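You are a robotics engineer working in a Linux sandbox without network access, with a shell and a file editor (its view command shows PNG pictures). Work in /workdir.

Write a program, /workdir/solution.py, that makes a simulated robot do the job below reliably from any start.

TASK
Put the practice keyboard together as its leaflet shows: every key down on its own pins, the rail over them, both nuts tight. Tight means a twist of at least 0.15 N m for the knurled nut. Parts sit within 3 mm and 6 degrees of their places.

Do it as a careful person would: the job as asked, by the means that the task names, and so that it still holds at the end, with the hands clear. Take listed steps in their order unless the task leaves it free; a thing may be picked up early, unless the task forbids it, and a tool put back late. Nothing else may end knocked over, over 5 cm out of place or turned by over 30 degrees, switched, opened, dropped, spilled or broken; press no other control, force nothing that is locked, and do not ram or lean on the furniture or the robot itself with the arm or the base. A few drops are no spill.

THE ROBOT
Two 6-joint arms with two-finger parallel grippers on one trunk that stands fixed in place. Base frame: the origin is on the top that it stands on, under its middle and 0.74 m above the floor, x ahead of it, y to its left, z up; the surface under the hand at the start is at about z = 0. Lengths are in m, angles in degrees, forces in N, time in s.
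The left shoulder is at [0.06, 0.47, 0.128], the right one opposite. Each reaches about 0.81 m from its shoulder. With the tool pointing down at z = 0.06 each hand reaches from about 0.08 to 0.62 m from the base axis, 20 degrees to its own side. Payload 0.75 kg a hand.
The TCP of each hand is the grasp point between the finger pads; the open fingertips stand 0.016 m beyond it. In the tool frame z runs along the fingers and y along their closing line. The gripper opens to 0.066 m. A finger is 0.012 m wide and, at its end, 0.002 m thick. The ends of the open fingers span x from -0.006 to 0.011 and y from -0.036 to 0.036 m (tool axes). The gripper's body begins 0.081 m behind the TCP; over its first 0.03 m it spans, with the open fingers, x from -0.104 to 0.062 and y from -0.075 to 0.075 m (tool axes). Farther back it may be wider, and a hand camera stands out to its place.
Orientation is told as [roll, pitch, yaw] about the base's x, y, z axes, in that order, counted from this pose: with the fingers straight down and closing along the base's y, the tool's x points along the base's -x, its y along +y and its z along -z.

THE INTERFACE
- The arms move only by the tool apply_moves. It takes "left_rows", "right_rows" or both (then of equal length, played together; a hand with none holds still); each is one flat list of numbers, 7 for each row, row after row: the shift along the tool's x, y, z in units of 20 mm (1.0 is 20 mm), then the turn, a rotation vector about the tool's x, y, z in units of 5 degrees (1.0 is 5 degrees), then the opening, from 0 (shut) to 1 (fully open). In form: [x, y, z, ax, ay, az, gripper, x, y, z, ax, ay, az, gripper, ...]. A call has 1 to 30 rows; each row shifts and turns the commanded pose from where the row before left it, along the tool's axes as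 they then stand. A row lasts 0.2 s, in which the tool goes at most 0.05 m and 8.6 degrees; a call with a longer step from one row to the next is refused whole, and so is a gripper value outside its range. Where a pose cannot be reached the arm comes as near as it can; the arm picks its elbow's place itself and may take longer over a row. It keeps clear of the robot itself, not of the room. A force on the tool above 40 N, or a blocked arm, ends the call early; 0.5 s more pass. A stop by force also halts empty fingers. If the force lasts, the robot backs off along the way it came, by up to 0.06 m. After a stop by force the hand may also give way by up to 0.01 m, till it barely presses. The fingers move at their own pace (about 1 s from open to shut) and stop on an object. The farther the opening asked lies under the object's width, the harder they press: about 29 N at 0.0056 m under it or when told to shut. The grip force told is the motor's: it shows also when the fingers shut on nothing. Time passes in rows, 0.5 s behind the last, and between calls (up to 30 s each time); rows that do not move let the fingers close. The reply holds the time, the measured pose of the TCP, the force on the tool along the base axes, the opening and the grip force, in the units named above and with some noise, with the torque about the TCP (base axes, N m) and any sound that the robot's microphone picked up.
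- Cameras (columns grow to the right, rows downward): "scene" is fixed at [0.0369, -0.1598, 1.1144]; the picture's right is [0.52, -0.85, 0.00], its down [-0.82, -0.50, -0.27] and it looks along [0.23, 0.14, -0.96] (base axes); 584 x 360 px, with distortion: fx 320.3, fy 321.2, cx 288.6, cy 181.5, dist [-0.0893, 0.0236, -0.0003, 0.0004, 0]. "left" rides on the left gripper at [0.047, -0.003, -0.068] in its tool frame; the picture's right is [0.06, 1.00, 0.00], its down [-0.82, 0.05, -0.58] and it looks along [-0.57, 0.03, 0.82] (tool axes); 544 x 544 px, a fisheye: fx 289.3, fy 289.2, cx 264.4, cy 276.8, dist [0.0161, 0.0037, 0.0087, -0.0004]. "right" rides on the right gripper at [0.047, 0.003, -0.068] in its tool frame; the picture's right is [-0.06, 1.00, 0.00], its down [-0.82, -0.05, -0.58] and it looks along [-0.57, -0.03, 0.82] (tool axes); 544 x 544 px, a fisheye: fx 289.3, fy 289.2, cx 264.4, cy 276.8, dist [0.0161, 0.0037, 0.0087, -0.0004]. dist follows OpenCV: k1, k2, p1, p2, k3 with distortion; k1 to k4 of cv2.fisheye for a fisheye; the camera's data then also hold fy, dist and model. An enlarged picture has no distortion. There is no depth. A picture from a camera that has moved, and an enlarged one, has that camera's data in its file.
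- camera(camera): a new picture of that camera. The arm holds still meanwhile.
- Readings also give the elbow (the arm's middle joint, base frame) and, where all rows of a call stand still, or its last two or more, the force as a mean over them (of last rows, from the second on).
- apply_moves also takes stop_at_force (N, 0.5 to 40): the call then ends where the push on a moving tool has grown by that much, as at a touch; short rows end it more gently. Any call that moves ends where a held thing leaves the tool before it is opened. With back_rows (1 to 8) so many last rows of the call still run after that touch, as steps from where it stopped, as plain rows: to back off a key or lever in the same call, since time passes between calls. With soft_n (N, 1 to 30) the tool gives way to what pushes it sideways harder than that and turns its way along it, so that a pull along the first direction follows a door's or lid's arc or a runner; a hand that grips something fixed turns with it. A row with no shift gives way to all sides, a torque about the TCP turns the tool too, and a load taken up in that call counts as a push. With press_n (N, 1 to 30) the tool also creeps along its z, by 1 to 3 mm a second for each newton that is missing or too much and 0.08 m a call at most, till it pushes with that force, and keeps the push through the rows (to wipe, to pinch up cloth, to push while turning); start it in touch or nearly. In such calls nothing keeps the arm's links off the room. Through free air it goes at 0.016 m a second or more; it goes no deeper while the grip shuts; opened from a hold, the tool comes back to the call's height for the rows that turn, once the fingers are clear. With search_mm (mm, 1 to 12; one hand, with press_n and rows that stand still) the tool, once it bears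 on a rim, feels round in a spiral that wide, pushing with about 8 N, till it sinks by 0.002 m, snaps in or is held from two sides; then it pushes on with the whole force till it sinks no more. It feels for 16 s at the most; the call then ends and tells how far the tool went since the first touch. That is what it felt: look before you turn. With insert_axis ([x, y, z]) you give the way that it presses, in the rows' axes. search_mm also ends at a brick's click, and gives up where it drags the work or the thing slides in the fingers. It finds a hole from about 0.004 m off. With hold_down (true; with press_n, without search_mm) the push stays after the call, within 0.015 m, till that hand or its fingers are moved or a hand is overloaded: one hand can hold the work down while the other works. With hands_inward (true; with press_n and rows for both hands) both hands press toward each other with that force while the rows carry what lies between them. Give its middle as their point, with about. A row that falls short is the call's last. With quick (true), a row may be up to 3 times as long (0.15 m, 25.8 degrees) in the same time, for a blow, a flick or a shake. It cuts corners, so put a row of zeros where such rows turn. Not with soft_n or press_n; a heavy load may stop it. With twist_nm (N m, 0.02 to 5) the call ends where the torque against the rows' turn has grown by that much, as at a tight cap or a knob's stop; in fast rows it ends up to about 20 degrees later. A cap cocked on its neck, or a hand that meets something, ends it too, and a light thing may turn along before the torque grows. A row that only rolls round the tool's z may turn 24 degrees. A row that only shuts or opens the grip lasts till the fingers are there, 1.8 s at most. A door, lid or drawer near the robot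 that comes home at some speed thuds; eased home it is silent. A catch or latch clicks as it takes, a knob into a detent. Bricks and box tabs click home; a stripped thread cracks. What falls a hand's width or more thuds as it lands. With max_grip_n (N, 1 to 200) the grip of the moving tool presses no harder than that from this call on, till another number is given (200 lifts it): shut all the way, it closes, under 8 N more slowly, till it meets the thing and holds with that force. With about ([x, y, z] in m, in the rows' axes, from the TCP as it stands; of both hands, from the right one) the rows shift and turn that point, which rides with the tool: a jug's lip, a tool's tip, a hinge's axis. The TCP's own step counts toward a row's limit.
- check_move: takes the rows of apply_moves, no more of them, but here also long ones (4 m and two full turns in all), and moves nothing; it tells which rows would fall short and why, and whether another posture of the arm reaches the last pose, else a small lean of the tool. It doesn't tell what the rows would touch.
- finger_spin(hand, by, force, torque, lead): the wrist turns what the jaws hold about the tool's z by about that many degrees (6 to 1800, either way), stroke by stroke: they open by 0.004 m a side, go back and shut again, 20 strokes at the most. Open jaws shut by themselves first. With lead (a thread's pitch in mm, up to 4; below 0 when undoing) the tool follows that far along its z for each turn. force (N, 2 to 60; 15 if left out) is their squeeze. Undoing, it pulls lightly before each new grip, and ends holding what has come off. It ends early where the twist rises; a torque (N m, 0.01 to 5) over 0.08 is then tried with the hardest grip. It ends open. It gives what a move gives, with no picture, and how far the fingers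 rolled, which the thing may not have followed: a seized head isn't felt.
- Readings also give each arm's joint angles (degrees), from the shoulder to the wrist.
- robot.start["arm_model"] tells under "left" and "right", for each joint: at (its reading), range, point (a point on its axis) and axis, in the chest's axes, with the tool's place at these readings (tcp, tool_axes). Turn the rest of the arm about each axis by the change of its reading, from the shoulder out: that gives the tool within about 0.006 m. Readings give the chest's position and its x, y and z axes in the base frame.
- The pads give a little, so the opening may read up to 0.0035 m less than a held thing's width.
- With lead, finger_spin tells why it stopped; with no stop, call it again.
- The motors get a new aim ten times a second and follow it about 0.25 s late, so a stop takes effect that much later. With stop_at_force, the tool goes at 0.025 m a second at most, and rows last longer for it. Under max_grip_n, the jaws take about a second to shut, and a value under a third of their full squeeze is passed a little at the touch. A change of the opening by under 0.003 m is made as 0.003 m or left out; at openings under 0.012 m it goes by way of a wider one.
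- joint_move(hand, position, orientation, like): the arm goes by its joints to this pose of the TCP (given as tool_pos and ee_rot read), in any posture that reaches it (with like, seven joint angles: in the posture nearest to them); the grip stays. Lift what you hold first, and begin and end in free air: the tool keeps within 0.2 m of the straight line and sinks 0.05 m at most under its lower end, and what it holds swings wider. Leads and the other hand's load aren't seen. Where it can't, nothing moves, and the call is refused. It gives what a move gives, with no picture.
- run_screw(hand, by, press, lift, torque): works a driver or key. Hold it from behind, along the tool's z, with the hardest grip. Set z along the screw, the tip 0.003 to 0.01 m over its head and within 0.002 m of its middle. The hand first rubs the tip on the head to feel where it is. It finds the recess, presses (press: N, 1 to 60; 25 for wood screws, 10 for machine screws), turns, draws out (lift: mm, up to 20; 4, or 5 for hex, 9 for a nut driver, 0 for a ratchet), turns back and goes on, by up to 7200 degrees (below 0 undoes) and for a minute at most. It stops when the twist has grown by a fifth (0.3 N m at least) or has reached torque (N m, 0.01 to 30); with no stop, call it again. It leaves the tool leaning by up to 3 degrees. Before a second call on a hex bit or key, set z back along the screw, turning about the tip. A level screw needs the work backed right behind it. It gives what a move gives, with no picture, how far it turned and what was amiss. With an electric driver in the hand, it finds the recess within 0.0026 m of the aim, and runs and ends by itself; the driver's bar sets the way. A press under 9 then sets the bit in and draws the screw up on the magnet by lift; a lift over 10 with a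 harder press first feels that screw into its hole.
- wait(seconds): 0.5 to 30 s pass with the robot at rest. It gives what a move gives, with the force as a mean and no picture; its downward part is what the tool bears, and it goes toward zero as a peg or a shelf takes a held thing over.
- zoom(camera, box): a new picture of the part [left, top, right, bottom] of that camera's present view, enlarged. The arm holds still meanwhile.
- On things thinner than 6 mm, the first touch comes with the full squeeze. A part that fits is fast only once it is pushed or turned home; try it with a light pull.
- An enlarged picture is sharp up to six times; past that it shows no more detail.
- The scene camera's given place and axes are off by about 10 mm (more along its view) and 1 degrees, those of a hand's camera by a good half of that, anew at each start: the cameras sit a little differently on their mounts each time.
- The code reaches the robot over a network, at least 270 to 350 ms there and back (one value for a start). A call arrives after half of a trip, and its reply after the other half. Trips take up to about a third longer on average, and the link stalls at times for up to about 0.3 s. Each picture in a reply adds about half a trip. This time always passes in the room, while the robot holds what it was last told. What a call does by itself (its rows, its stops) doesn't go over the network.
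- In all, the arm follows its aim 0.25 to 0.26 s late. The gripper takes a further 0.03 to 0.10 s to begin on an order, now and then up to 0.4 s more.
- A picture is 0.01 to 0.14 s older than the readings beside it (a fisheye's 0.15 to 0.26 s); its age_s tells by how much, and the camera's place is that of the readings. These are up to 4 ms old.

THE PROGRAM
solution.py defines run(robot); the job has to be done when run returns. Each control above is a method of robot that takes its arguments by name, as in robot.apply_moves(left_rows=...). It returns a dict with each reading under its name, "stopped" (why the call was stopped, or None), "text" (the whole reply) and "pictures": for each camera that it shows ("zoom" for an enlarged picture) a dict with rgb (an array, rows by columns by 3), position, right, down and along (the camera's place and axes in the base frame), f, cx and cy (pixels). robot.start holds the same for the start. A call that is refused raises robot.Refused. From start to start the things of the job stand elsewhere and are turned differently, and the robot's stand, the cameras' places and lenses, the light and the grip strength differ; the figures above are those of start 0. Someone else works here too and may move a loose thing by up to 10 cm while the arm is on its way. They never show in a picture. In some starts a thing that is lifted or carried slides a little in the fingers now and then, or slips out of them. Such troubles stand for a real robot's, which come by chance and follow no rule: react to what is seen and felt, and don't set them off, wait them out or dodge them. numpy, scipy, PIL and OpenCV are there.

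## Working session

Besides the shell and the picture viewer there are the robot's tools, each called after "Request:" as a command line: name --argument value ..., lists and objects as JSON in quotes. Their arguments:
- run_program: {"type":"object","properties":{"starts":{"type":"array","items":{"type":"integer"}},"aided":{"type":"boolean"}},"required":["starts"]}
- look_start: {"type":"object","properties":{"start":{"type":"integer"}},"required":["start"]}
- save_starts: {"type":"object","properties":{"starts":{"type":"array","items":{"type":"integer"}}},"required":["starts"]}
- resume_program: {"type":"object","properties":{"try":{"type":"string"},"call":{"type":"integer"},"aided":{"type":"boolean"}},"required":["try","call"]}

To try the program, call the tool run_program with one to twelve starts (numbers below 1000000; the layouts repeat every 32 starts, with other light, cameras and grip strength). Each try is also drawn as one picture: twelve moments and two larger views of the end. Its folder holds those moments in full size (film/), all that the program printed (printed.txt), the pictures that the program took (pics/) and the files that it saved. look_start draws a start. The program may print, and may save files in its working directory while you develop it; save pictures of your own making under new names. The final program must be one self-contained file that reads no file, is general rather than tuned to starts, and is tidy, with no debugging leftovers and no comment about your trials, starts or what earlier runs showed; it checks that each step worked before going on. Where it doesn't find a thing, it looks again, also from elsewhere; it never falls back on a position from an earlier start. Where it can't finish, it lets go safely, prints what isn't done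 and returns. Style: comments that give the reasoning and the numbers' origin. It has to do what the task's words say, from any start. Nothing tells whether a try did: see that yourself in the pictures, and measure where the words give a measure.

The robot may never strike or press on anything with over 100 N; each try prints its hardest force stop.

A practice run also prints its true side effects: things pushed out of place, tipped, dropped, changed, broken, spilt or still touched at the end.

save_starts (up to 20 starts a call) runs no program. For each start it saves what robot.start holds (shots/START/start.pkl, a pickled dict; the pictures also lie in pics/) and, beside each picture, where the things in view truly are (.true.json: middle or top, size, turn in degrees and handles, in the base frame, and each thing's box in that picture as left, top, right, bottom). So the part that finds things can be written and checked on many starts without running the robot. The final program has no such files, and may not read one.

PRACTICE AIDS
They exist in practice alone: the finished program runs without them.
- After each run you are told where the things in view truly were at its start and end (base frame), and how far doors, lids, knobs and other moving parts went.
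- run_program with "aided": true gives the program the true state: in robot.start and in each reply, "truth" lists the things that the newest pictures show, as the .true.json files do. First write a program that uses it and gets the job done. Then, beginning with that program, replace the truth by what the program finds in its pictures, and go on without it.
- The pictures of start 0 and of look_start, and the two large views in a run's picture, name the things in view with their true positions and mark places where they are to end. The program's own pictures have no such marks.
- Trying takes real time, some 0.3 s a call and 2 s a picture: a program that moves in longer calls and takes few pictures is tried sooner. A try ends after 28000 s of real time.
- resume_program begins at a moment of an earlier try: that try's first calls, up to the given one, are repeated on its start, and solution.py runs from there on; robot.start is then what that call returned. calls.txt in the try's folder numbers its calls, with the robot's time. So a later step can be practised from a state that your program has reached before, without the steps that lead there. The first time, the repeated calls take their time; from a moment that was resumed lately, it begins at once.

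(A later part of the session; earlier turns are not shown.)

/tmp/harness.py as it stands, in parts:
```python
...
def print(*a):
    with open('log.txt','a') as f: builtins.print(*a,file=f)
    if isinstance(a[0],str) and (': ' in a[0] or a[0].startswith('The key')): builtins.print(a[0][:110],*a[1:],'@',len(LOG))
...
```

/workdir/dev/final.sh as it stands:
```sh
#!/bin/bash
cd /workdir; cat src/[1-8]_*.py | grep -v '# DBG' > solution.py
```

```bash
cd /workdir; sed -n 1550,1920p /tmp/final.py
```

```text
        try:
            taken.close()
        except Trouble:
            taker.grip(second.width + 4 * GAP)
            taker.go(taker.tool @ shift(z=-70))
            raise
        self.arm, self.grasp, self.pose, self.view = taker, second, taken.pose, None
        giver.grip(giver.width + 4 * GAP)
        giver.go(giver.tool @ shift(z=-70), 15)
        table.park(giver)
        self.look()

    def above(self, height, x=0., y=0.):
        """The tool's pose that has the part so high over its aim on the bed."""
        return self.bed @ shift(x, y, height) @ self.aim @ inv(self.pose)

    def place(self):
        return (inv(self.bed) @ self.arm.tool @ self.pose)[:3, 3] - self.aim[:3, 3]

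    def fit_on(self, seat):
        """Lowers the part over its pins or studs, steering by pictures that show both it and the bed."""
        table, arm, part, above = self.table, self.arm, self.part, self.above
        key, nut = part.kind in KEYS, part.kind == 'nut'
        entry = (PIN_TOP if key else STUD_TOP) - seat[2, 3]
        # Below the first height, and within that tilt, the part is surely on. It is let go at the second height.
        # The F and the high C slide down the last stretch by themselves, as the fingers don't fit beside them.
        deep, tilt, lowest = {'rail': (11, 6, 0), 'nut': (10.5, 15, 5), 'green': (15, 7, 9),
                              'pink': (15, 7, 9)}.get(part.kind, (15, 7, 1))
        # A sharp goes in nose first, so the gap between its neighbours lines it up before its tail gets there.
        self.bed, self.aim = table.bed, seat @ turn('x', 2 * (part.kind == 'sharp'))
        # From a little in front, the part hides less of the bed.
        overview = shift(*-25 * self.bed[:3, 1]) @ raised(above(0))
        self.carry((overview if reachable(arm, overview) else raised(above(0))) @ self.pose)
        self.bed, binds = table.sight_bed(self.look()), False
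        for attempt in range(6):
            if not reachable(arm, above(0)) or abs(gap(self.grasp.pose, inv(self.pose))[4]) > (5 if nut else 15):
                raise Trouble('it has turned too far in the fingers')
            if not binds:
                arm.go(above(entry + 7), 15, arm.line(arm.q, raised(above(0))) * (attempt == 0))
                self.bed = table.sight_bed(self.look(), self.bed)
                arm.settle(above(entry + 6))
                if not nut:
                    arm.go(above(max(lowest, entry - (12 if key else 6))), 4, free=False)
            if binds or part.kind == 'rail':
                self.rub(entry, deep - 2, 2 if key else 7)
            if nut and self.peck(entry, 0.3 + 0.08 * attempt):
                # A first turn makes the thread take before the fingers let go.
                stud = moved(self.bed, seat[:3, 3])
                with suppress(Trouble):
                    arm.trace([shift(*stud) @ T for T in table.stroke(arm, stud, self.grasp.pose)] or [arm.tool])
            self.bed = table.sight_bed(self.look(), self.bed)
            off = gap(self.bed @ self.aim, part.pose)
            level = (self.bed @ self.aim)[:3, 2] @ part.pose[:3, 2] > np.cos(tilt * RAD)
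            if level and off[2] < deep and np.hypot(*off[:2]) < 6:
                break
            binds = key and level and off[2] < entry - 2 and not binds
            if not binds:
                arm.lift(entry + 10 - self.place()[2], 5)
        else:
            raise Trouble('it does not go on')
        if not nut:
            arm.go(above(lowest, *(0, 0) if key else self.place()[:2]), 4, free=False)
        self.release(3 if key else 6)

    def rub(self, entry, deep, most):
        """Presses the part lightly on the pins or studs and moves it in widening circles until it is so deep."""
        arm, centre, level, circles = self.arm, np.zeros(2), entry, 0
        # The rail's place is least well known along its length.
        stretch = (1.6, 0.7) if self.part.kind == 'rail' else 1
        while circles < most and (place := self.place())[2] > deep:
            if place[2] < level - 2.5:
                centre, level, circles = place[:2], place[2], 0
                arm.go(self.above(max(level - 7, 0), *centre), 3, free=False)
            else:
                # Holes are 1.6 mm wider than the studs, so circles that are closer than that can't miss them.
                angles = 2 * np.pi * (circles + np.arange(1, 13) / 12)
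                radii = 1.2 + 0.8 * angles / (2 * np.pi)
                points = centre + np.c_[radii * np.cos(angles), radii * np.sin(angles)] * stretch
                height = max(min(place[2], entry) - 5, 0)
                arm.follow([arm.joints_for(self.above(height, *point)) for point in points], free=False)
                circles += 1

    def peck(self, entry, spacing):
        """Dabs a nut on the stud at points along a spiral. True once it has sunk in.

        Its hole takes the stud only within 0.5 mm, which is finer than the arm can aim, and rubbing would drag the bed.
        The shoulder, being about level with the stud, does the up and down alone, so the other joints don't slip.
        """
        arm, rise = self.arm, self.arm.rise()
        for n in range(16):
            # Steps of the golden angle spread the points evenly.
            aim, (*place, height) = spacing * np.sqrt(n) * np.array([np.cos(2.4 * n), np.sin(2.4 * n)]), self.place()
            touch = arm.q + arm.joints_for(self.above(entry, *aim)) - arm.joints_for(self.above(entry, *place))
            # Asked to go 6 mm deeper than it can, the arm presses with some 12 N.
            arm.follow([touch + (entry - height + h) * rise for h in (4, 4, 1, -2, -4, -6)], free=False)
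            if self.place()[2] < entry - 2.5:
                arm.follow([arm.q + (entry - self.place()[2] + h) * rise for h in (-7, -9, -11)], free=False)
                if self.place()[2] < entry - 4.5:
                    return True
        return False

    def prod(self, seat, beyond):
        """A key on its balance pin may ride on its front pin. Shut fingertips push its front just beyond its place."""
        arm, kind, seat = self.arm, self.part.kind, self.table.bed @ seat
        x, y, top, half = (0, -48, EBONY, 5) if kind == 'sharp' else (HEAD_X[kind] - PIN_X[kind], -90, IVORY, 11.2)
        side = np.sign(moved(inv(seat) @ self.part.pose, [0, y, 0])[0])

        def beside(room, height=0):
            # Where they meet the key's edge, the shut fingers are 9 mm thick.
            tips = np.array([x + side * (half + 4.5 + room), y, top - 1 + height])
            return seat @ shift(*tips - moved(self.grasp.pose, [0, 0, TIP])) @ self.grasp.pose

        arm.opening = 0
        arm.go(beside(7, 25))
        arm.settle(beside(7, 20), 2)
        arm.go(beside(7), 7)
        arm.go(beside(-beyond), 1.5, free=False)
        arm.go(beside(5, 25), 7)
        arm.opening = self.grasp.opening
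        arm.go(seat @ shift(z=50) @ self.grasp.pose)


# ---------------------------------------------------------------- the job

# The leaflet's order, each step with the poses in the bed's frame that will do.
STEPS = ([(note, [shift(PIN_X[note], PIN_Y, KEY_SEAT)]) for note in NOTES]
         + [('sharp', [shift(x, PIN_Y, KEY_SEAT)]) for x in SHARP_X]
         + [('rail', [flat(0, STUD_Y, yaw, POST_TOP) for yaw in (90, -90)])]
         + [('nut', [flat(x, STUD_Y, yaw, POST_TOP + 12) for yaw in range(0, 360, 30)]) for x in (-STUD_X, STUD_X)])
TIGHT = 0.21        # N m as read: the 0.15 asked for, 0.03 for the wrist's friction and 0.03 for noise


class Job(Lookout):

    def __init__(self, robot):
        super().__init__([Arm(robot, side) for side in SIGN], [kind for kind, _ in STEPS])
        self.hold = None        # the move under way
        self.troubles = 0

    def install(self, kind, seats):
        """Gets a part of this kind to one of the seats, and a nut tight."""
        limit = self.troubles + 7
        for _ in range(16):
            try:
                if self.hold:
                    self.recover()
                if self.advance(kind, seats):
                    return
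            except (Trouble, self.arms[0].robot.Refused) as trouble:
                print(f'{kind}: {trouble}')
                self.troubles += 1
                if self.troubles == limit:
                    break
        raise Trouble('too many tries')

    def advance(self, kind, seats):
        """Makes the next move toward a step. True if the step is done."""
        def candidates():
            return [part for part in self.loose() if part.kind == kind]

        if not candidates():
            self.search(views := self.survey(LANES[(self.troubles + 1) % 2]))
            self.hunt(views, np.array([200, 0, 0]), 750)
        if not candidates():
            raise Trouble('it is not to be found')
        for part in candidates():
            seat = min(seats, key=lambda seat: abs(gap(self.bed @ seat, part.pose)[5]))
            if self.sits(part, self.bed @ seat):
                if kind == 'nut':
                    self.tighten(part, seat)
                part.seat, part.pose = seat, self.bed @ seat
                return True
        # What has fallen on the bed is in the way, so it comes first.
        parts = [part for part in self.loose() if self.on_bed(part)] or candidates()
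        routes = ranked((*self.route(part, seats), part) for part in parts
                        if part.kind == kind and roll_of(part.pose) == 0)
        if not routes:
            self.set_free(parts[0])
            return False
        _, arm, grasp, seat, lay_by, part = routes[0]
        self.hold = Hold(self, arm, part, grasp)
        self.hold.pick()
        if seat is None:
            self.hold.lay_down(lay_by)
        else:
            if kind == 'nut':
                # A nut fits any way round, so the hand comes as it should stand for its first turn.
                stud = moved(self.bed, seat[:3, 3])
                for T in self.stroke(arm, stud, grasp.pose)[:1]:
                    seat = inv(self.bed) @ shift(*stud) @ T @ inv(grasp.pose)
            self.hold.fit_on(seat)
            pushes = [0.5, 2, 3.5]
            while not self.check(arm, part, seat):
                if not (pushes and self.on_pin(part)):
                    raise Trouble('it does not sit right')
                self.hold.prod(seat, pushes.pop(0))
        self.hold = None
        return False

    def sits(self, part, pose):
        """Height tells best: what is off its pins or studs lies higher. A nut that is only started stands 8 higher."""
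        off = gap(pose, part.pose)
        if part.kind == 'nut':
            return np.hypot(*off[:2]) < 4.5 and abs(off[2] - 3) < 8
        front = moved(inv(pose) @ part.pose, [0, -80, 0])[2] if part.kind in NOTES else 0
        return abs(off[:3]).max() < 4.5 and max(off[2], front) < 3 and abs(off[3:]).max() < 2.5

    def check(self, arm, part, seat):
        """Sees where a part that was let go has come to rest on the bed. True if it sits."""
        view = arm.look()
        part.pose = self.bed @ seat @ shift(z=5 * (part.kind == 'nut'))
        bed = self.sight_bed(view)
        guess = bed @ inv(self.bed) @ part.pose
        T, quality, *_ = fit([view], part.shape, guess, SEATED, self.scene(part), (4, 2, 1.2))
        part.pose = self.bed @ inv(bed) @ T
        if not (slot_filled([view], T) if part.kind == 'sharp' else quality > 0.35):
            raise Trouble('it does not show in its place')
        return self.sits(part, self.bed @ seat)

    def set_free(self, part):
        """Lays a part at a free place, a quarter turn nearer to upright. If it is hemmed in, a neighbour goes first."""
        apart = ranked((other.shape.distance(moved(inv(other.pose), part.spine())).min(), other)
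                       for other in self.loose() if other is not part)
        options = ((other, self.takes(other)) for other in [part] + [other for room, other in apart if room < 35])
        chosen, takes = next((option for option in options if option[1]), (None, None))
        if chosen is None:
            part.pose = None
            raise Trouble('no hand gets to it')
        meetings = ((arm, grasp, self.meeting(arm, chosen, grasp)) for _, arm, grasp in takes
                    if grasp.lie and chosen.kind != 'nut')
        arm, grasp, meeting = next((found for found in meetings if found[2]), (*takes[0][1:], None))
        self.hold = Hold(self, arm, chosen, grasp)
        self.hold.pick()
        if meeting:
            self.hold.hand_over(*meeting)
        self.hold.lay_down()
        self.hold = None
        if grasp.lie:
            # Which end and which face is which may have been mistaken while it lay tipped.
            place, chosen.pose = moved(chosen.pose, chosen.shape.middle), None
            self.review(place, self.troubles)

    def let_go(self):
        """Lays down what the hand still has, and takes the hand out of the way."""
        arm, part = self.hold.arm, self.hold.part
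        arm.play([arm.command])
        if self.hold.pose is not None and arm.width > 5:
            self.park(self.other(arm))
            arm.lift(max(10, CARRY - arm.tool[2, 3]))
            view = self.hold.look()
            if norm((arm.tool - self.bed)[:2, 3]) < 180:
                with suppress(Trouble):     # what went wrong may have shifted the bed
                    self.sight_bed(view)
            self.hold.lay_down()
        else:
            if self.hold.pose is not None:
                part.pose = self.hold.pose = None
            arm.grip(min(WIDE, max(arm.opening, arm.width + 8)))
            arm.lift(max(10, CARRY - arm.tool[2, 3]))

    def recover(self):
        """Frees the hand, and looks at where the part is or was lost. If it isn't there, it may be on the bed."""
        part = self.hold.part
        self.let_go()
        place = self.hold.arm.tool[:3, 3] if part.pose is None else moved(part.pose, part.shape.middle)
        self.hold = None
        views = self.review(place, self.troubles)
        if part.pose is None:
            self.review(self.bed[:3, 3], self.troubles + 100, views)

    def tighten(self, part, seat):
        """Screws a nut down, stroke by stroke, until it has twice stood a twist of more than is asked for."""
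        def over(T, height=0):
            return shift(*moved(self.bed, seat[:3, 3] + (0, 0, height))) @ T

        # The fingertips stay 7 mm above the rail, where they have the nut both at its highest and at its lowest.
        leaning = [(pitch, tool_pose((0, 0, 7), 0, pitch) @ shift(z=-TIP)) for pitch in (0, -10, 10, -20, 20, -30, 30)]
        ways = [(len(turns) / (10 + abs(pitch)), arm, turns) for arm in self.arms for pitch, pose in leaning
                if len(turns := self.stroke(arm, over(np.eye(4))[:3, 3], pose)) > 3]
        if not ways:
            raise Trouble('no hand can turn it')
        _, arm, turns = max(ways, key=lambda way: way[0])
        self.hold = Hold(self, arm, part, None)
        self.park(self.other(arm))
        # While it settles, the hand backs off sideways by up to 10 mm.
        arm.opening = opening = NUT_WIDTH + 24
        self.travel(arm, over(turns[0], 25))
        resists, proofs, misses = False, [], 0
        # The thread has six turns; twice that, and some more grips for the tightening, must do.
        for _ in range(4400 // (7 * len(turns)) + 10):
            self.sight_bed(arm.look())
            if (arm.tool - over(turns[0]))[2, 3] > 10:
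                arm.settle(over(turns[0], 20), 2)
                arm.go(over(turns[0]), 7)
            arm.settle(over(turns[0]), 1.5)
            if (high := (arm.tool - over(turns[0]))[2, 3]) > 1.5:
                arm.trace([over(turns[0], height) for height in (high, high / 2, 0)])
            arm.grip(0)
            try:
                if arm.width < 20:
                    misses += 1
                elif resists:
                    twist = self.twist(arm)
                    # Fingertips that have sunk onto the rail would resist as well, so then it proves nothing.
                    if twist > TIGHT and (arm.tool - over(turns[0]))[2, 3] > -4:
                        proofs.append(twist)
                    resists = twist > 0.12
                else:
                    arm.trace([over(T) for T in turns], twist_nm=0.12)
            except Trouble:
                resists = True
            arm.grip(opening)
            if len(proofs) == 2:
                arm.lift(50)
                if not self.check(arm, part, seat):
                    raise Trouble('it does not sit right')
                print(f'A nut is tight; it stood {proofs[0]:.2f} and {proofs[1]:.2f} N m.')
                self.hold = None
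                return
            if misses == 3:
                break
            if arm.adrift:
                arm.lift(25)
            now = np.argmin([norm(gap(over(T), arm.tool)[3:]) for T in turns])
            # The hand sinks a little as it turns back, so it does that higher up, clear of the rail.
            arm.trace([over(turns[now])] + [over(T, 7) for T in turns[now::-3] + turns[:1]])
            arm.anchor()
        raise Trouble('it does not come tight')

    def twist(self, arm):
        """Rolls the wrist on in small steps. Returns the most that the nut stood over three of them, in N m.

        Once it is tight the pads roll over its knurls, and the twist swells and fades every 30 degrees.
        """
        readings, best, start = [0., 0.], 0., arm.tool[:3, 3]
        for _ in range(20):
            arm.play([arm.command + [0, 0, 0, 0, 0, 2]])
            readings.append(-np.dot(arm.reply[arm.side + '_ft_torque'], arm.tool[:3, 2]))
            best = max(best, np.mean(readings[-3:]))
            # Twice what is asked for is plenty. A hand that has been pushed aside has lost its hold.
            if best > 0.3 or norm(arm.tool[:3, 3] - start) > 4:
                break
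        return best


def run(robot):
    job, done = Job(robot), 0
    try:
        job.prepare()
        for kind, seats in STEPS:
            job.install(kind, seats)
            done += 1
        print('The keyboard is together and both nuts are tight.')
    except (Trouble, robot.Refused) as trouble:
        print(f'Stopped: {trouble}. Not done:', ', '.join(kind for kind, _ in STEPS[done:]))
    for _ in range(3):
        try:
            if job.hold:
                job.let_go()
                job.hold = None
            for arm in job.arms:
                job.park(arm)
            return
        except (Trouble, robot.Refused) as trouble:
            print(f'While taking the hands away: {trouble}')
```

```bash
cd /workdir; python3 -m pycodestyle --version 2>&1 | head -1; python3 -m pyflakes --version 2>&1 | head -1
python3 - <<'E'
import re,tokenize,io
src=open('/tmp/final.py').read()
L=src.split('\n')
# blank lines before section headers
for i,l in enumerate(L):
    if l.startswith('# -----'):
        n=0
        while L[i-1-n]=='' : n+=1
        if n!=2: print('header',i+1,n,l[-30:])
# continuation indentation
stack=[];last=None
for t in tokenize.generate_tokens(io.StringIO(src).readline):
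    if t.type in (tokenize.NL,tokenize.NEWLINE,tokenize.COMMENT,tokenize.INDENT,tokenize.DEDENT): continue
    if stack and t.start[0]!=last:
        if t.start[1]!=stack[-1]+1: print('cont',t.start[0],t.start[1],stack[-1]+1,L[t.start[0]-1].strip()[:60])
    last=t.end[0]
    if t.string in '([{' and t.type==tokenize.OP: stack.append(t.start[1])
    elif t.string in ')]}' and t.type==tokenize.OP: stack.pop()
print(max(map(len,L)))
E
grep -n -i -E "DBG|trial|start [0-9]|run [0-9]|earlier run|practice" /tmp/final.py
```

```text
python3.13: No module named pycodestyle
python3.13: No module named pyflakes
header 426 1 ---------------------- one arm
header 587 1 ---- finding things from above
header 810 1 ------------------ calibration
cont 371 8 63 a[usable] for a in (index, pixels, tangent, normal, wanted, 
cont 704 16 12 and np.isinf(view.expect([], pixels.reshape(-1, 2))[0]).all(
cont 912 16 12 and T[2, 3] > 140 and T[0, 3] > 100 and clearance(moved(T, h
cont 1544 32 33 table.scene(part) + [(fingers(giver.width), giver.tool)], (8
120
1:"""Puts the practice keyboard together in its leaflet's order: 8 white keys, 5 sharps, the rail, 2 nuts.
```

```bash
cd /workdir; for f in src/2_vision.py src/3_arm.py src/4_map.py; do echo >> $f; done
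sed -i 's/^                                table.scene(part) + \[(fingers(giver.width)/                                 table.scene(part) + [(fingers(giver.width)/' src/8_job.py
dev/final.sh; python3 dev/names.py; python3 -c "
import ast;ast.parse(open('solution.py').read())"; diff /tmp/final.py solution.py; mkdir -p dev/src_033; cp src/* dev/src_033/; cp solution.py dev/final_033.py
```

```text
unused ['run'] []
425a426
> 
586a588
> 
809a812
> 
1544c1547
<                                 table.scene(part) + [(fingers(giver.width), giver.tool)], (8, 3, 1.2))
---
>                                  table.scene(part) + [(fingers(giver.width), giver.tool)], (8, 3, 1.2))
```

Request:
run_program --starts '[288,289,290,291,292,293,294,295,296,297,298,299]' --aided false

```text
start 288: the program ran to its end; ended at 1766 s after 811 calls; force stops 0; side effects: none; picture: runs/033_start288/film.png
truly, at the start (base frame, m): key bed middle [0.305, -0.025, 0.038], turned -99.0 degrees; red dot key middle [0.324, -0.293, 0.009], turned 94.0 degrees; sharp key middle [0.318, 0.201, 0.014], turned -89.0 degrees; orange dot key middle [0.32, 0.385, 0.009], turned -90.0 degrees; sharp key middle [0.268, -0.243, 0.014], turned -87.0 degrees; yellow dot key middle [0.308, 0.327, 0.009], turned -101.0 degrees; green dot key middle [0.299, -0.454, 0.009], turned -93.0 degrees; sharp key middle [0.354, -0.505, 0.014], turned 100.0 degrees; teal dot key middle [0.333, 0.15, 0.009], turned -87.0 degrees; sharp key middle [0.4, 0.46, 0.014], turned -106.0 degrees; blue dot key middle [0.32, -0.193, 0.009], turned -90.0 degrees; sharp key middle [0.354, -0.339, 0.014], turned -87.0 degrees; purple dot key middle [0.28, -0.387, 0.009], turned -84.0 degrees; pink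 dot key middle [0.292, 0.255, 0.009], turned -82.0 degrees; key stop rail middle [0.475, 0.265, 0.006], turned -90.0 degrees; knurled nut middle [0.571, -0.351, 0.007], turned 68.0 degrees
truly, at the end (base frame, m): key bed middle [0.305, -0.024, 0.038], turned -98.0 degrees; red dot key middle [0.318, 0.057, 0.033], turned -98.0 degrees; sharp key middle [0.343, 0.044, 0.038], turned -97.0 degrees; orange dot key middle [0.316, 0.034, 0.033], turned -98.0 degrees; sharp key middle [0.33, -0.051, 0.038], turned -98.0 degrees; yellow dot key middle [0.312, 0.011, 0.033], turned -98.0 degrees; green dot key middle [0.309, -0.013, 0.033], turned -98.0 degrees; sharp key middle [0.325, -0.078, 0.038], turned -98.0 degrees; teal dot key middle [0.306, -0.036, 0.033], turned -98.0 degrees; sharp key middle [0.339, 0.017, 0.038], turned -97.0 degrees; blue dot key middle [0.304, -0.06, 0.033], turned -98.0 degrees; sharp key middle [0.333, -0.025, 0.038], turned -98.0 degrees; purple dot key middle [0.3, -0.083, 0.033], turned -98.0 degrees; pink dot key middle [0.297, -0.106, 0.033], turned -98.0 degrees; key stop rail middle [0.335, -0.027, 0.055], turned 82.0 degrees; knurled nut middle [0.321, -0.135, 0.068], turned -99.0 degrees
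blue: it is not where it was
A nut is tight; it stood 0.29 and 0.35 N m.
A nut is tight; it stood 0.33 and 0.35 N m.
The keyboard is together and both nuts are tight.

start 289: the program ran to its end; ended at 1806 s after 822 calls; force stops 0; side effects: none; picture: runs/033_start289/film.png
truly, at the start (base frame, m): key bed middle [0.243, -0.009, 0.038], turned -179.0 degrees; red dot key middle [0.301, -0.297, 0.009], turned -86.0 degrees; sharp key middle [0.304, 0.205, 0.014], turned -84.0 degrees; orange dot key middle [0.284, 0.391, 0.009], turned -85.0 degrees; sharp key middle [0.35, -0.217, 0.014], turned -87.0 degrees; yellow dot key middle [0.299, 0.473, 0.009], turned 85.0 degrees; green dot key middle [0.299, -0.456, 0.009], turned -91.0 degrees; sharp key middle [0.441, -0.514, 0.014], turned 94.0 degrees; teal dot key middle [0.319, 0.143, 0.009], turned -90.0 degrees; sharp key middle [0.346, 0.326, 0.014], turned -72.0 degrees; blue dot key middle [0.304, -0.167, 0.009], turned -94.0 degrees; sharp key middle [0.469, -0.255, 0.014], turned 1.0 degrees; purple dot key middle [0.411, -0.395, 0.009], turned -91.0 degrees; pink dot key middle [0.241, 0.26, 0.009], turned -86.0 degrees; key stop rail middle [0.452, 0.303, 0.006], turned -89.0 degrees; knurled nut middle [0.468, -0.041, 0.007], turned -78.0 degrees
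truly, at the end (base frame, m): key bed middle [0.243, -0.013, 0.038], turned 179.0 degrees; red dot key middle [0.325, -0.018, 0.033], turned 179.0 degrees; sharp key middle [0.245, -0.042, 0.038], turned 179.0 degrees; orange dot key middle [0.301, -0.017, 0.033], turned 179.0 degrees; sharp key middle [0.219, -0.041, 0.038], turned 180.0 degrees; yellow dot key middle [0.278, -0.016, 0.033], turned 180.0 degrees; green dot key middle [0.255, -0.017, 0.033], turned 180.0 degrees; sharp key middle [0.192, -0.041, 0.038], turned 180.0 degrees; teal dot key middle [0.231, -0.016, 0.033], turned 179.0 degrees; sharp key middle [0.316, -0.043, 0.038], turned 179.0 degrees; blue dot key middle [0.208, -0.015, 0.033], turned 179.0 degrees; sharp key middle [0.288, -0.041, 0.038], turned 179.0 degrees; purple dot key middle [0.184, -0.016, 0.033], turned 180.0 degrees; pink dot key middle [0.16, -0.014, 0.033], turned 180.0 degrees; key stop rail middle [0.243, -0.044, 0.055], turned -1.0 degrees; knurled nut middle [0.351, -0.045, 0.068], turned 120.0 degrees
yellow: it is not where it was
A nut is tight; it stood 0.31 and 0.30 N m.
A nut is tight; it stood 0.34 and 0.34 N m.
The keyboard is together and both nuts are tight.

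start 290: the program ran to its end; ended at 1665 s after 774 calls; force stops 0; side effects: none; picture: runs/033_start290/film.png
truly, at the start (base frame, m): key bed middle [0.317, -0.204, 0.038], turned -89.0 degrees; red dot key middle [0.314, -0.487, 0.009], turned -86.0 degrees; sharp key middle [0.339, -0.008, 0.014], turned -92.0 degrees; orange dot key middle [0.423, 0.245, 0.009], turned -112.0 degrees; sharp key middle [0.321, -0.415, 0.014], turned -84.0 degrees; yellow dot key middle [0.253, 0.089, 0.009], turned -86.0 degrees; green dot key middle [0.342, -0.645, 0.009], turned -91.0 degrees; sharp key middle [0.387, -0.698, 0.014], turned -83.0 degrees; teal dot key middle [0.317, -0.048, 0.009], turned -93.0 degrees; sharp key middle [0.461, 0.113, 0.014], turned -99.0 degrees; blue dot key middle [0.282, -0.372, 0.009], turned -90.0 degrees; sharp key middle [0.323, -0.533, 0.014], turned -93.0 degrees; purple dot key middle [0.256, -0.588, 0.009], turned -85.0 degrees; pink dot key middle [0.302, 0.034, 0.009], turned -91.0 degrees; key stop rail middle [0.571, 0.038, 0.006], turned 11.0 degrees; knurled nut middle [0.471, -0.554, 0.007], turned -155.0 degrees
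truly, at the end (base frame, m): key bed middle [0.316, -0.205, 0.038], turned -89.0 degrees; red dot key middle [0.317, -0.123, 0.033], turned -89.0 degrees; sharp key middle [0.344, -0.201, 0.038], turned -88.0 degrees; orange dot key middle [0.318, -0.146, 0.033], turned -89.0 degrees; sharp key middle [0.342, -0.16, 0.038], turned -89.0 degrees; yellow dot key middle [0.318, -0.169, 0.033], turned -89.0 degrees; green dot key middle [0.319, -0.192, 0.033], turned -88.0 degrees; sharp key middle [0.345, -0.227, 0.038], turned -88.0 degrees; teal dot key middle [0.319, -0.216, 0.033], turned -89.0 degrees; sharp key middle [0.345, -0.254, 0.038], turned -89.0 degrees; blue dot key middle [0.32, -0.24, 0.033], turned -89.0 degrees; sharp key middle [0.343, -0.132, 0.038], turned -89.0 degrees; purple dot key middle [0.321, -0.264, 0.033], turned -89.0 degrees; pink dot key middle [0.322, -0.287, 0.033], turned -89.0 degrees; key stop rail middle [0.348, -0.203, 0.055], turned -89.0 degrees; knurled nut middle [0.345, -0.096, 0.068], turned 47.0 degrees
A nut is tight; it stood 0.33 and 0.35 N m.
nut: stopped in row 5 (right hand): the held thing left the tool; the commanded pose is now the measured one
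A nut is tight; it stood 0.32 and 0.35 N m.
The keyboard is together and both nuts are tight.

start 291: the program ran to its end; ended at 1645 s after 764 calls; force stops 0; side effects: none; picture: runs/033_start291/film.png
truly, at the start (base frame, m): key bed middle [0.325, -0.03, 0.038], turned -91.0 degrees; red dot key middle [0.303, -0.285, 0.009], turned -86.0 degrees; sharp key middle [0.345, 0.192, 0.014], turned -90.0 degrees; orange dot key middle [0.313, 0.428, 0.009], turned -79.0 degrees; sharp key middle [0.345, -0.242, 0.014], turned -90.0 degrees; yellow dot key middle [0.286, 0.287, 0.009], turned -90.0 degrees; green dot key middle [0.335, -0.44, 0.009], turned -85.0 degrees; sharp key middle [0.36, -0.489, 0.014], turned -91.0 degrees; teal dot key middle [0.341, 0.15, 0.009], turned -94.0 degrees; sharp key middle [0.311, 0.346, 0.014], turned -84.0 degrees; blue dot key middle [0.328, -0.189, 0.009], turned -88.0 degrees; sharp key middle [0.378, -0.34, 0.014], turned 86.0 degrees; purple dot key middle [0.308, -0.383, 0.009], turned -93.0 degrees; pink dot key middle [0.321, 0.231, 0.009], turned -92.0 degrees; key stop rail middle [0.502, 0.352, 0.006], turned -80.0 degrees; knurled nut middle [0.59, -0.284, 0.007], turned 59.0 degrees
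truly, at the end (base frame, m): key bed middle [0.325, -0.03, 0.038], turned -91.0 degrees; red dot key middle [0.33, 0.052, 0.033], turned -91.0 degrees; sharp key middle [0.355, 0.013, 0.038], turned -91.0 degrees; orange dot key middle [0.328, 0.028, 0.033], turned -92.0 degrees; sharp key middle [0.352, -0.055, 0.038], turned -91.0 degrees; yellow dot key middle [0.329, 0.005, 0.033], turned -91.0 degrees; green dot key middle [0.329, -0.018, 0.033], turned -91.0 degrees; sharp key middle [0.352, -0.082, 0.038], turned -91.0 degrees; teal dot key middle [0.327, -0.042, 0.033], turned -91.0 degrees; sharp key middle [0.355, 0.041, 0.038], turned -91.0 degrees; blue dot key middle [0.327, -0.066, 0.033], turned -91.0 degrees; sharp key middle [0.353, -0.028, 0.038], turned -92.0 degrees; purple dot key middle [0.326, -0.089, 0.033], turned -91.0 degrees; pink dot key middle [0.326, -0.113, 0.033], turned -91.0 degrees; key stop rail middle [0.357, -0.032, 0.055], turned -91.0 degrees; knurled nut middle [0.326, 0.128, 0.007], turned -125.0 degrees
nut: it has turned too far in the fingers
nut: it has turned too far in the fingers
nut: it has turned too far in the fingers
nut: it has turned too far in the fingers
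nut: it has turned too far in the fingers
nut: it has turned too far in the fingers
nut: it has turned too far in the fingers
Stopped: too many tries. Not done: nut, nut

start 292: the program ran to its end; ended at 1770 s after 840 calls; force stops 0; side effects: none; picture: runs/033_start292/film.png
truly, at the start (base frame, m): key bed middle [0.313, -0.02, 0.038], turned -92.0 degrees; red dot key middle [0.32, -0.278, 0.009], turned -90.0 degrees; sharp key middle [0.363, 0.197, 0.014], turned -90.0 degrees; orange dot key middle [0.344, 0.424, 0.009], turned 93.0 degrees; sharp key middle [0.331, -0.239, 0.014], turned -88.0 degrees; yellow dot key middle [0.311, 0.291, 0.009], turned -89.0 degrees; green dot key middle [0.33, -0.441, 0.009], turned -86.0 degrees; sharp key middle [0.36, -0.488, 0.014], turned -93.0 degrees; teal dot key middle [0.233, 0.156, 0.009], turned -88.0 degrees; sharp key middle [0.32, 0.343, 0.014], turned -94.0 degrees; blue dot key middle [0.274, -0.195, 0.009], turned -85.0 degrees; sharp key middle [0.39, -0.326, 0.014], turned -95.0 degrees; purple dot key middle [0.304, -0.384, 0.009], turned -97.0 degrees; pink dot key middle [0.295, 0.239, 0.009], turned -88.0 degrees; key stop rail middle [0.56, 0.31, 0.006], turned -134.0 degrees; knurled nut middle [0.479, -0.199, 0.007], turned 2.0 degrees
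truly, at the end (base frame, m): key bed middle [0.313, -0.02, 0.038], turned -92.0 degrees; red dot key middle [0.319, 0.062, 0.033], turned -92.0 degrees; sharp key middle [0.342, 0.024, 0.038], turned -92.0 degrees; orange dot key middle [0.318, 0.038, 0.033], turned -93.0 degrees; sharp key middle [0.34, -0.045, 0.038], turned -92.0 degrees; yellow dot key middle [0.318, 0.015, 0.033], turned -92.0 degrees; green dot key middle [0.317, -0.008, 0.033], turned -92.0 degrees; sharp key middle [0.341, -0.072, 0.038], turned -93.0 degrees; teal dot key middle [0.315, -0.031, 0.033], turned -92.0 degrees; sharp key middle [0.344, 0.052, 0.038], turned -92.0 degrees; blue dot key middle [0.315, -0.056, 0.033], turned -92.0 degrees; sharp key middle [0.342, -0.017, 0.038], turned -92.0 degrees; purple dot key middle [0.315, -0.079, 0.033], turned -92.0 degrees; pink dot key middle [0.313, -0.102, 0.033], turned -92.0 degrees; key stop rail middle [0.345, -0.022, 0.055], turned 88.0 degrees; knurled nut middle [0.34, -0.129, 0.068], turned -162.0 degrees
A nut is tight; it stood 0.28 and 0.32 N m.
A nut is tight; it stood 0.31 and 0.31 N m.
The keyboard is together and both nuts are tight.

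start 293: the program ran to its end; ended at 1698 s after 784 calls; force stops 0; side effects: none; picture: runs/033_start293/film.png
truly, at the start (base frame, m): key bed middle [0.287, -0.08, 0.038], turned 5.0 degrees; red dot key middle [0.252, -0.349, 0.009], turned -92.0 degrees; sharp key middle [0.281, 0.156, 0.014], turned -75.0 degrees; orange dot key middle [0.27, 0.335, 0.009], turned -90.0 degrees; sharp key middle [0.211, -0.283, 0.014], turned -88.0 degrees; yellow dot key middle [0.314, 0.403, 0.009], turned 105.0 degrees; green dot key middle [0.272, -0.441, 0.009], turned -98.0 degrees; sharp key middle [0.284, -0.525, 0.014], turned -101.0 degrees; teal dot key middle [0.223, 0.095, 0.009], turned -94.0 degrees; sharp key middle [0.259, 0.288, 0.014], turned -91.0 degrees; blue dot key middle [0.292, -0.241, 0.009], turned -89.0 degrees; sharp key middle [0.29, -0.393, 0.014], turned -91.0 degrees; purple dot key middle [0.518, -0.429, 0.009], turned 163.0 degrees; pink dot key middle [0.274, 0.232, 0.009], turned -78.0 degrees; key stop rail middle [0.42, 0.224, 0.006], turned -92.0 degrees; knurled nut middle [0.421, -0.361, 0.007], turned -121.0 degrees
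truly, at the end (base frame, m): key bed middle [0.287, -0.081, 0.038], turned 5.0 degrees; red dot key middle [0.205, -0.085, 0.033], turned 5.0 degrees; sharp key middle [0.307, -0.05, 0.038], turned 6.0 degrees; orange dot key middle [0.228, -0.083, 0.033], turned 6.0 degrees; sharp key middle [0.212, -0.06, 0.038], turned 5.0 degrees; yellow dot key middle [0.251, -0.081, 0.033], turned 5.0 degrees; green dot key middle [0.275, -0.078, 0.033], turned 5.0 degrees; sharp key middle [0.28, -0.053, 0.038], turned 6.0 degrees; teal dot key middle [0.298, -0.076, 0.033], turned 6.0 degrees; sharp key middle [0.334, -0.048, 0.038], turned 6.0 degrees; blue dot key middle [0.321, -0.075, 0.033], turned 6.0 degrees; sharp key middle [0.239, -0.057, 0.038], turned 6.0 degrees; purple dot key middle [0.345, -0.072, 0.033], turned 5.0 degrees; pink dot key middle [0.368, -0.07, 0.033], turned 6.0 degrees; key stop rail middle [0.283, -0.049, 0.055], turned -175.0 degrees; knurled nut middle [0.176, -0.06, 0.068], turned 106.0 degrees
yellow: it is not where it was
A nut is tight; it stood 0.35 and 0.34 N m.
A nut is tight; it stood 0.34 and 0.31 N m.
The keyboard is together and both nuts are tight.

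start 294: the program ran to its end; ended at 2052 s after 915 calls; force stops 0; side effects: none; picture: runs/033_start294/film.png
truly, at the start (base frame, m): key bed middle [0.302, -0.147, 0.038], turned -86.0 degrees; red dot key middle [0.272, -0.398, 0.009], turned -93.0 degrees; sharp key middle [0.266, 0.109, 0.014], turned -91.0 degrees; orange dot key middle [0.148, 0.296, 0.009], turned -50.0 degrees; sharp key middle [0.327, -0.358, 0.014], turned -90.0 degrees; yellow dot key middle [0.311, 0.19, 0.009], turned -92.0 degrees; green dot key middle [0.32, -0.54, 0.009], turned -90.0 degrees; sharp key middle [0.326, -0.595, 0.014], turned -86.0 degrees; teal dot key middle [0.31, 0.046, 0.009], turned 91.0 degrees; sharp key middle [0.373, 0.281, 0.014], turned -71.0 degrees; blue dot key middle [0.277, -0.304, 0.009], turned -89.0 degrees; sharp key middle [0.318, -0.437, 0.014], turned -89.0 degrees; purple dot key middle [0.291, -0.494, 0.009], turned -89.0 degrees; pink dot key middle [0.308, 0.147, 0.009], turned -90.0 degrees; key stop rail middle [0.557, 0.262, 0.006], turned -80.0 degrees; knurled nut middle [0.465, -0.178, 0.007], turned -65.0 degrees
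truly, at the end (base frame, m): key bed middle [0.301, -0.149, 0.038], turned -87.0 degrees; red dot key middle [0.299, -0.066, 0.033], turned -86.0 degrees; sharp key middle [0.331, -0.17, 0.038], turned -86.0 degrees; orange dot key middle [0.301, -0.09, 0.033], turned -86.0 degrees; sharp key middle [0.324, -0.074, 0.038], turned -86.0 degrees; yellow dot key middle [0.302, -0.113, 0.033], turned -87.0 degrees; green dot key middle [0.303, -0.137, 0.033], turned -86.0 degrees; sharp key middle [0.328, -0.144, 0.038], turned -87.0 degrees; teal dot key middle [0.304, -0.16, 0.033], turned -86.0 degrees; sharp key middle [0.332, -0.197, 0.038], turned -86.0 degrees; blue dot key middle [0.306, -0.184, 0.033], turned -86.0 degrees; sharp key middle [0.327, -0.103, 0.038], turned -86.0 degrees; purple dot key middle [0.307, -0.208, 0.033], turned -86.0 degrees; pink dot key middle [0.308, -0.231, 0.033], turned -86.0 degrees; key stop rail middle [0.332, -0.148, 0.055], turned -87.0 degrees; knurled nut middle [0.325, -0.039, 0.068], turned -48.0 degrees
red: stopped in row 6 (right hand): the held thing left the tool; the commanded pose is now the measured one
orange: stopped in row 5 (left hand): the held thing left the tool; the commanded pose is now the measured one
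yellow: it is not where it was
A nut is tight; it stood 0.32 and 0.31 N m.
A nut is tight; it stood 0.32 and 0.31 N m.
The keyboard is together and both nuts are tight.

start 295: the program ran to its end; ended at 2152 s after 949 calls; force stops 0; side effects: none; picture: runs/033_start295/film.png
truly, at the start (base frame, m): key bed middle [0.326, -0.105, 0.038], turned 1.0 degrees; red dot key middle [0.325, -0.394, 0.009], turned -85.0 degrees; sharp key middle [0.316, 0.096, 0.014], turned -92.0 degrees; orange dot key middle [0.32, 0.285, 0.009], turned -90.0 degrees; sharp key middle [0.358, -0.331, 0.014], turned -88.0 degrees; yellow dot key middle [0.279, 0.348, 0.009], turned -78.0 degrees; green dot key middle [0.365, -0.535, 0.009], turned -93.0 degrees; sharp key middle [0.394, -0.592, 0.014], turned -84.0 degrees; teal dot key middle [0.215, 0.185, 0.009], turned -86.0 degrees; sharp key middle [0.329, 0.239, 0.014], turned -91.0 degrees; blue dot key middle [0.376, -0.277, 0.009], turned -96.0 degrees; sharp key middle [0.348, -0.436, 0.014], turned -90.0 degrees; purple dot key middle [0.299, -0.481, 0.009], turned -85.0 degrees; pink dot key middle [0.319, 0.132, 0.009], turned -90.0 degrees; key stop rail middle [0.513, 0.253, 0.006], turned 110.0 degrees; knurled nut middle [0.492, -0.472, 0.007], turned 11.0 degrees
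truly, at the end (base frame, m): key bed middle [0.325, -0.106, 0.038], turned 1.0 degrees; red dot key middle [0.244, -0.104, 0.033], turned 1.0 degrees; sharp key middle [0.349, -0.077, 0.038], turned 1.0 degrees; orange dot key middle [0.266, -0.104, 0.033], turned 0.0 degrees; sharp key middle [0.252, -0.078, 0.038], turned 1.0 degrees; yellow dot key middle [0.29, -0.102, 0.033], turned 0.0 degrees; green dot key middle [0.313, -0.103, 0.033], turned 1.0 degrees; sharp key middle [0.28, -0.078, 0.038], turned 1.0 degrees; teal dot key middle [0.337, -0.103, 0.033], turned 0.0 degrees; sharp key middle [0.376, -0.077, 0.038], turned 0.0 degrees; blue dot key middle [0.36, -0.102, 0.033], turned 1.0 degrees; sharp key middle [0.321, -0.078, 0.038], turned 1.0 degrees; purple dot key middle [0.384, -0.103, 0.033], turned 1.0 degrees; pink dot key middle [0.407, -0.1, 0.033], turned 1.0 degrees; key stop rail middle [0.324, -0.076, 0.055], turned -179.0 degrees; knurled nut middle [0.217, -0.076, 0.068], turned -155.0 degrees
green: it is not where it was
A nut is tight; it stood 0.31 and 0.37 N m.
A nut is tight; it stood 0.33 and 0.33 N m.
The keyboard is together and both nuts are tight.

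start 296: the program ran to its end; ended at 1688 s after 786 calls; force stops 0; side effects: none; picture: runs/033_start296/film.png
truly, at the start (base frame, m): key bed middle [0.317, -0.027, 0.038], turned -97.0 degrees; red dot key middle [0.312, -0.294, 0.009], turned -92.0 degrees; sharp key middle [0.294, 0.192, 0.014], turned -93.0 degrees; orange dot key middle [0.273, 0.393, 0.009], turned -88.0 degrees; sharp key middle [0.268, -0.236, 0.014], turned -94.0 degrees; yellow dot key middle [0.333, 0.309, 0.009], turned -90.0 degrees; green dot key middle [0.336, -0.429, 0.009], turned -85.0 degrees; sharp key middle [0.443, -0.49, 0.014], turned -81.0 degrees; teal dot key middle [0.298, 0.137, 0.009], turned -92.0 degrees; sharp key middle [0.278, 0.346, 0.014], turned 92.0 degrees; blue dot key middle [0.32, -0.193, 0.009], turned -90.0 degrees; sharp key middle [0.341, -0.341, 0.014], turned -87.0 degrees; purple dot key middle [0.275, -0.38, 0.009], turned -91.0 degrees; pink dot key middle [0.327, 0.234, 0.009], turned -91.0 degrees; key stop rail middle [0.55, 0.369, 0.006], turned -125.0 degrees; knurled nut middle [0.488, -0.363, 0.007], turned 117.0 degrees
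truly, at the end (base frame, m): key bed middle [0.317, -0.027, 0.038], turned -97.0 degrees; red dot key middle [0.33, 0.054, 0.033], turned -97.0 degrees; sharp key middle [0.351, 0.013, 0.038], turned -97.0 degrees; orange dot key middle [0.327, 0.031, 0.033], turned -97.0 degrees; sharp key middle [0.342, -0.054, 0.038], turned -97.0 degrees; yellow dot key middle [0.324, 0.007, 0.033], turned -97.0 degrees; green dot key middle [0.323, -0.016, 0.033], turned -97.0 degrees; sharp key middle [0.339, -0.081, 0.038], turned -97.0 degrees; teal dot key middle [0.319, -0.04, 0.033], turned -97.0 degrees; sharp key middle [0.354, 0.041, 0.038], turned -97.0 degrees; blue dot key middle [0.315, -0.062, 0.033], turned -97.0 degrees; sharp key middle [0.346, -0.027, 0.038], turned -97.0 degrees; purple dot key middle [0.312, -0.086, 0.033], turned -97.0 degrees; pink dot key middle [0.311, -0.11, 0.033], turned -97.0 degrees; key stop rail middle [0.347, -0.032, 0.055], turned 83.0 degrees; knurled nut middle [0.335, -0.138, 0.068], turned -54.0 degrees
A nut is tight; it stood 0.34 and 0.30 N m.
A nut is tight; it stood 0.31 and 0.36 N m.
The keyboard is together and both nuts are tight.

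start 297: the program ran to its end; ended at 1746 s after 831 calls; force stops 0; side effects: none; picture: runs/033_start297/film.png
truly, at the start (base frame, m): key bed middle [0.309, -0.037, 0.038], turned -90.0 degrees; red dot key middle [0.382, -0.285, 0.009], turned -88.0 degrees; sharp key middle [0.307, 0.477, 0.014], turned 82.0 degrees; orange dot key middle [0.32, 0.385, 0.009], turned -90.0 degrees; sharp key middle [0.336, -0.246, 0.014], turned -88.0 degrees; yellow dot key middle [0.27, 0.299, 0.009], turned -90.0 degrees; green dot key middle [0.284, -0.437, 0.009], turned -89.0 degrees; sharp key middle [0.386, -0.492, 0.014], turned -85.0 degrees; teal dot key middle [0.271, 0.154, 0.009], turned -71.0 degrees; sharp key middle [0.345, 0.338, 0.014], turned -90.0 degrees; blue dot key middle [0.32, -0.204, 0.009], turned -90.0 degrees; sharp key middle [0.377, -0.328, 0.014], turned -93.0 degrees; purple dot key middle [0.276, -0.378, 0.009], turned -94.0 degrees; pink dot key middle [0.303, 0.251, 0.009], turned -89.0 degrees; key stop rail middle [0.478, 0.258, 0.006], turned -88.0 degrees; keyboard leaflet middle [0.608, 0.092, 0.133], turned -90.0 degrees
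truly, at the end (base frame, m): key bed middle [0.309, -0.037, 0.038], turned -90.0 degrees; red dot key middle [0.312, 0.045, 0.033], turned -90.0 degrees; sharp key middle [0.337, -0.088, 0.038], turned -90.0 degrees; orange dot key middle [0.313, 0.021, 0.033], turned -90.0 degrees; sharp key middle [0.338, -0.06, 0.038], turned -89.0 degrees; yellow dot key middle [0.312, -0.002, 0.033], turned -90.0 degrees; green dot key middle [0.313, -0.025, 0.033], turned -90.0 degrees; sharp key middle [0.337, -0.034, 0.038], turned -90.0 degrees; teal dot key middle [0.311, -0.049, 0.033], turned -90.0 degrees; sharp key middle [0.339, 0.035, 0.038], turned -90.0 degrees; blue dot key middle [0.312, -0.072, 0.033], turned -90.0 degrees; sharp key middle [0.339, 0.007, 0.038], turned -90.0 degrees; purple dot key middle [0.312, -0.096, 0.033], turned -90.0 degrees; pink dot key middle [0.313, -0.12, 0.033], turned -90.0 degrees; key stop rail middle [0.34, -0.037, 0.055], turned 90.0 degrees; knurled nut middle [0.34, 0.071, 0.068], turned 56.0 degrees
blue: it is not where it was
A nut is tight; it stood 0.34 and 0.32 N m.
A nut is tight; it stood 0.32 and 0.36 N m.
The keyboard is together and both nuts are tight.

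start 298: the program ran to its end; ended at 1834 s after 797 calls; force stops 0; side effects: none; picture: runs/033_start298/film.png
truly, at the start (base frame, m): key bed middle [0.272, -0.031, 0.038], turned -177.0 degrees; red dot key middle [0.318, -0.304, 0.009], turned -96.0 degrees; sharp key middle [0.375, 0.185, 0.014], turned -82.0 degrees; orange dot key middle [0.378, 0.459, 0.009], turned -93.0 degrees; sharp key middle [0.291, -0.255, 0.014], turned -89.0 degrees; yellow dot key middle [0.285, 0.274, 0.009], turned -92.0 degrees; green dot key middle [0.292, -0.432, 0.009], turned -91.0 degrees; sharp key middle [0.321, -0.487, 0.014], turned -95.0 degrees; teal dot key middle [0.364, 0.136, 0.009], turned -91.0 degrees; sharp key middle [0.542, 0.379, 0.014], turned -172.0 degrees; blue dot key middle [0.295, -0.2, 0.009], turned -94.0 degrees; sharp key middle [0.562, -0.422, 0.014], turned -166.0 degrees; purple dot key middle [0.295, -0.378, 0.009], turned 83.0 degrees; pink dot key middle [0.304, 0.233, 0.009], turned -90.0 degrees; key stop rail middle [0.355, 0.387, 0.006], turned -5.0 degrees; knurled nut middle [0.589, -0.255, 0.007], turned -148.0 degrees
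truly, at the end (base frame, m): key bed middle [0.271, -0.031, 0.038], turned -177.0 degrees; red dot key middle [0.353, -0.031, 0.033], turned -178.0 degrees; sharp key middle [0.276, -0.059, 0.038], turned -177.0 degrees; orange dot key middle [0.33, -0.032, 0.033], turned -177.0 degrees; sharp key middle [0.345, -0.056, 0.038], turned -178.0 degrees; yellow dot key middle [0.306, -0.033, 0.033], turned -177.0 degrees; green dot key middle [0.283, -0.034, 0.033], turned -177.0 degrees; sharp key middle [0.25, -0.061, 0.038], turned -176.0 degrees; teal dot key middle [0.26, -0.036, 0.033], turned -177.0 degrees; sharp key middle [0.222, -0.063, 0.038], turned -177.0 degrees; blue dot key middle [0.236, -0.036, 0.033], turned -177.0 degrees; sharp key middle [0.317, -0.057, 0.038], turned -177.0 degrees; purple dot key middle [0.213, -0.037, 0.033], turned -177.0 degrees; pink dot key middle [0.189, -0.038, 0.033], turned -177.0 degrees; key stop rail middle [0.273, -0.062, 0.055], turned 3.0 degrees; knurled nut middle [0.165, -0.068, 0.068], turned 77.0 degrees
orange: it is not where it was
A nut is tight; it stood 0.31 and 0.32 N m.
A nut is tight; it stood 0.34 and 0.40 N m.
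The keyboard is together and both nuts are tight.

start 299: the program ran to its end; ended at 1813 s after 867 calls; force stops 0; side effects: none; picture: runs/033_start299/film.png
truly, at the start (base frame, m): key bed middle [0.3, -0.233, 0.038], turned -3.0 degrees; red dot key middle [0.305, -0.488, 0.009], turned -86.0 degrees; sharp key middle [0.331, -0.01, 0.014], turned -92.0 degrees; orange dot key middle [0.292, 0.196, 0.009], turned 84.0 degrees; sharp key middle [0.345, -0.442, 0.014], turned -90.0 degrees; yellow dot key middle [0.3, 0.083, 0.009], turned -90.0 degrees; green dot key middle [0.254, -0.638, 0.009], turned -89.0 degrees; sharp key middle [0.378, -0.688, 0.014], turned -102.0 degrees; teal dot key middle [0.299, -0.053, 0.009], turned -88.0 degrees; sharp key middle [0.454, 0.143, 0.014], turned -92.0 degrees; blue dot key middle [0.324, -0.404, 0.009], turned -93.0 degrees; sharp key middle [0.328, -0.534, 0.014], turned -88.0 degrees; purple dot key middle [0.264, -0.578, 0.009], turned -94.0 degrees; pink dot key middle [0.281, 0.033, 0.009], turned 93.0 degrees; key stop rail middle [0.467, -0.031, 0.006], turned -90.0 degrees; knurled nut middle [0.513, -0.476, 0.007], turned 17.0 degrees
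truly, at the end (base frame, m): key bed middle [0.3, -0.234, 0.038], turned -3.0 degrees; red dot key middle [0.218, -0.228, 0.033], turned -3.0 degrees; sharp key middle [0.256, -0.202, 0.038], turned -3.0 degrees; orange dot key middle [0.241, -0.227, 0.033], turned -2.0 degrees; sharp key middle [0.35, -0.209, 0.038], turned -2.0 degrees; yellow dot key middle [0.264, -0.23, 0.033], turned -2.0 degrees; green dot key middle [0.288, -0.23, 0.033], turned -2.0 degrees; sharp key middle [0.297, -0.206, 0.038], turned -2.0 degrees; teal dot key middle [0.311, -0.231, 0.033], turned -2.0 degrees; sharp key middle [0.324, -0.207, 0.038], turned -2.0 degrees; blue dot key middle [0.335, -0.233, 0.033], turned -2.0 degrees; sharp key middle [0.228, -0.203, 0.038], turned -2.0 degrees; purple dot key middle [0.358, -0.234, 0.033], turned -2.0 degrees; pink dot key middle [0.382, -0.233, 0.033], turned -2.0 degrees; key stop rail middle [0.3, -0.204, 0.055], turned -2.0 degrees; knurled nut middle [0.193, -0.198, 0.068], turned 142.0 degrees
A nut is tight; it stood 0.33 and 0.31 N m.
A nut is tight; it stood 0.34 and 0.35 N m.
The keyboard is together and both nuts are tight.
```

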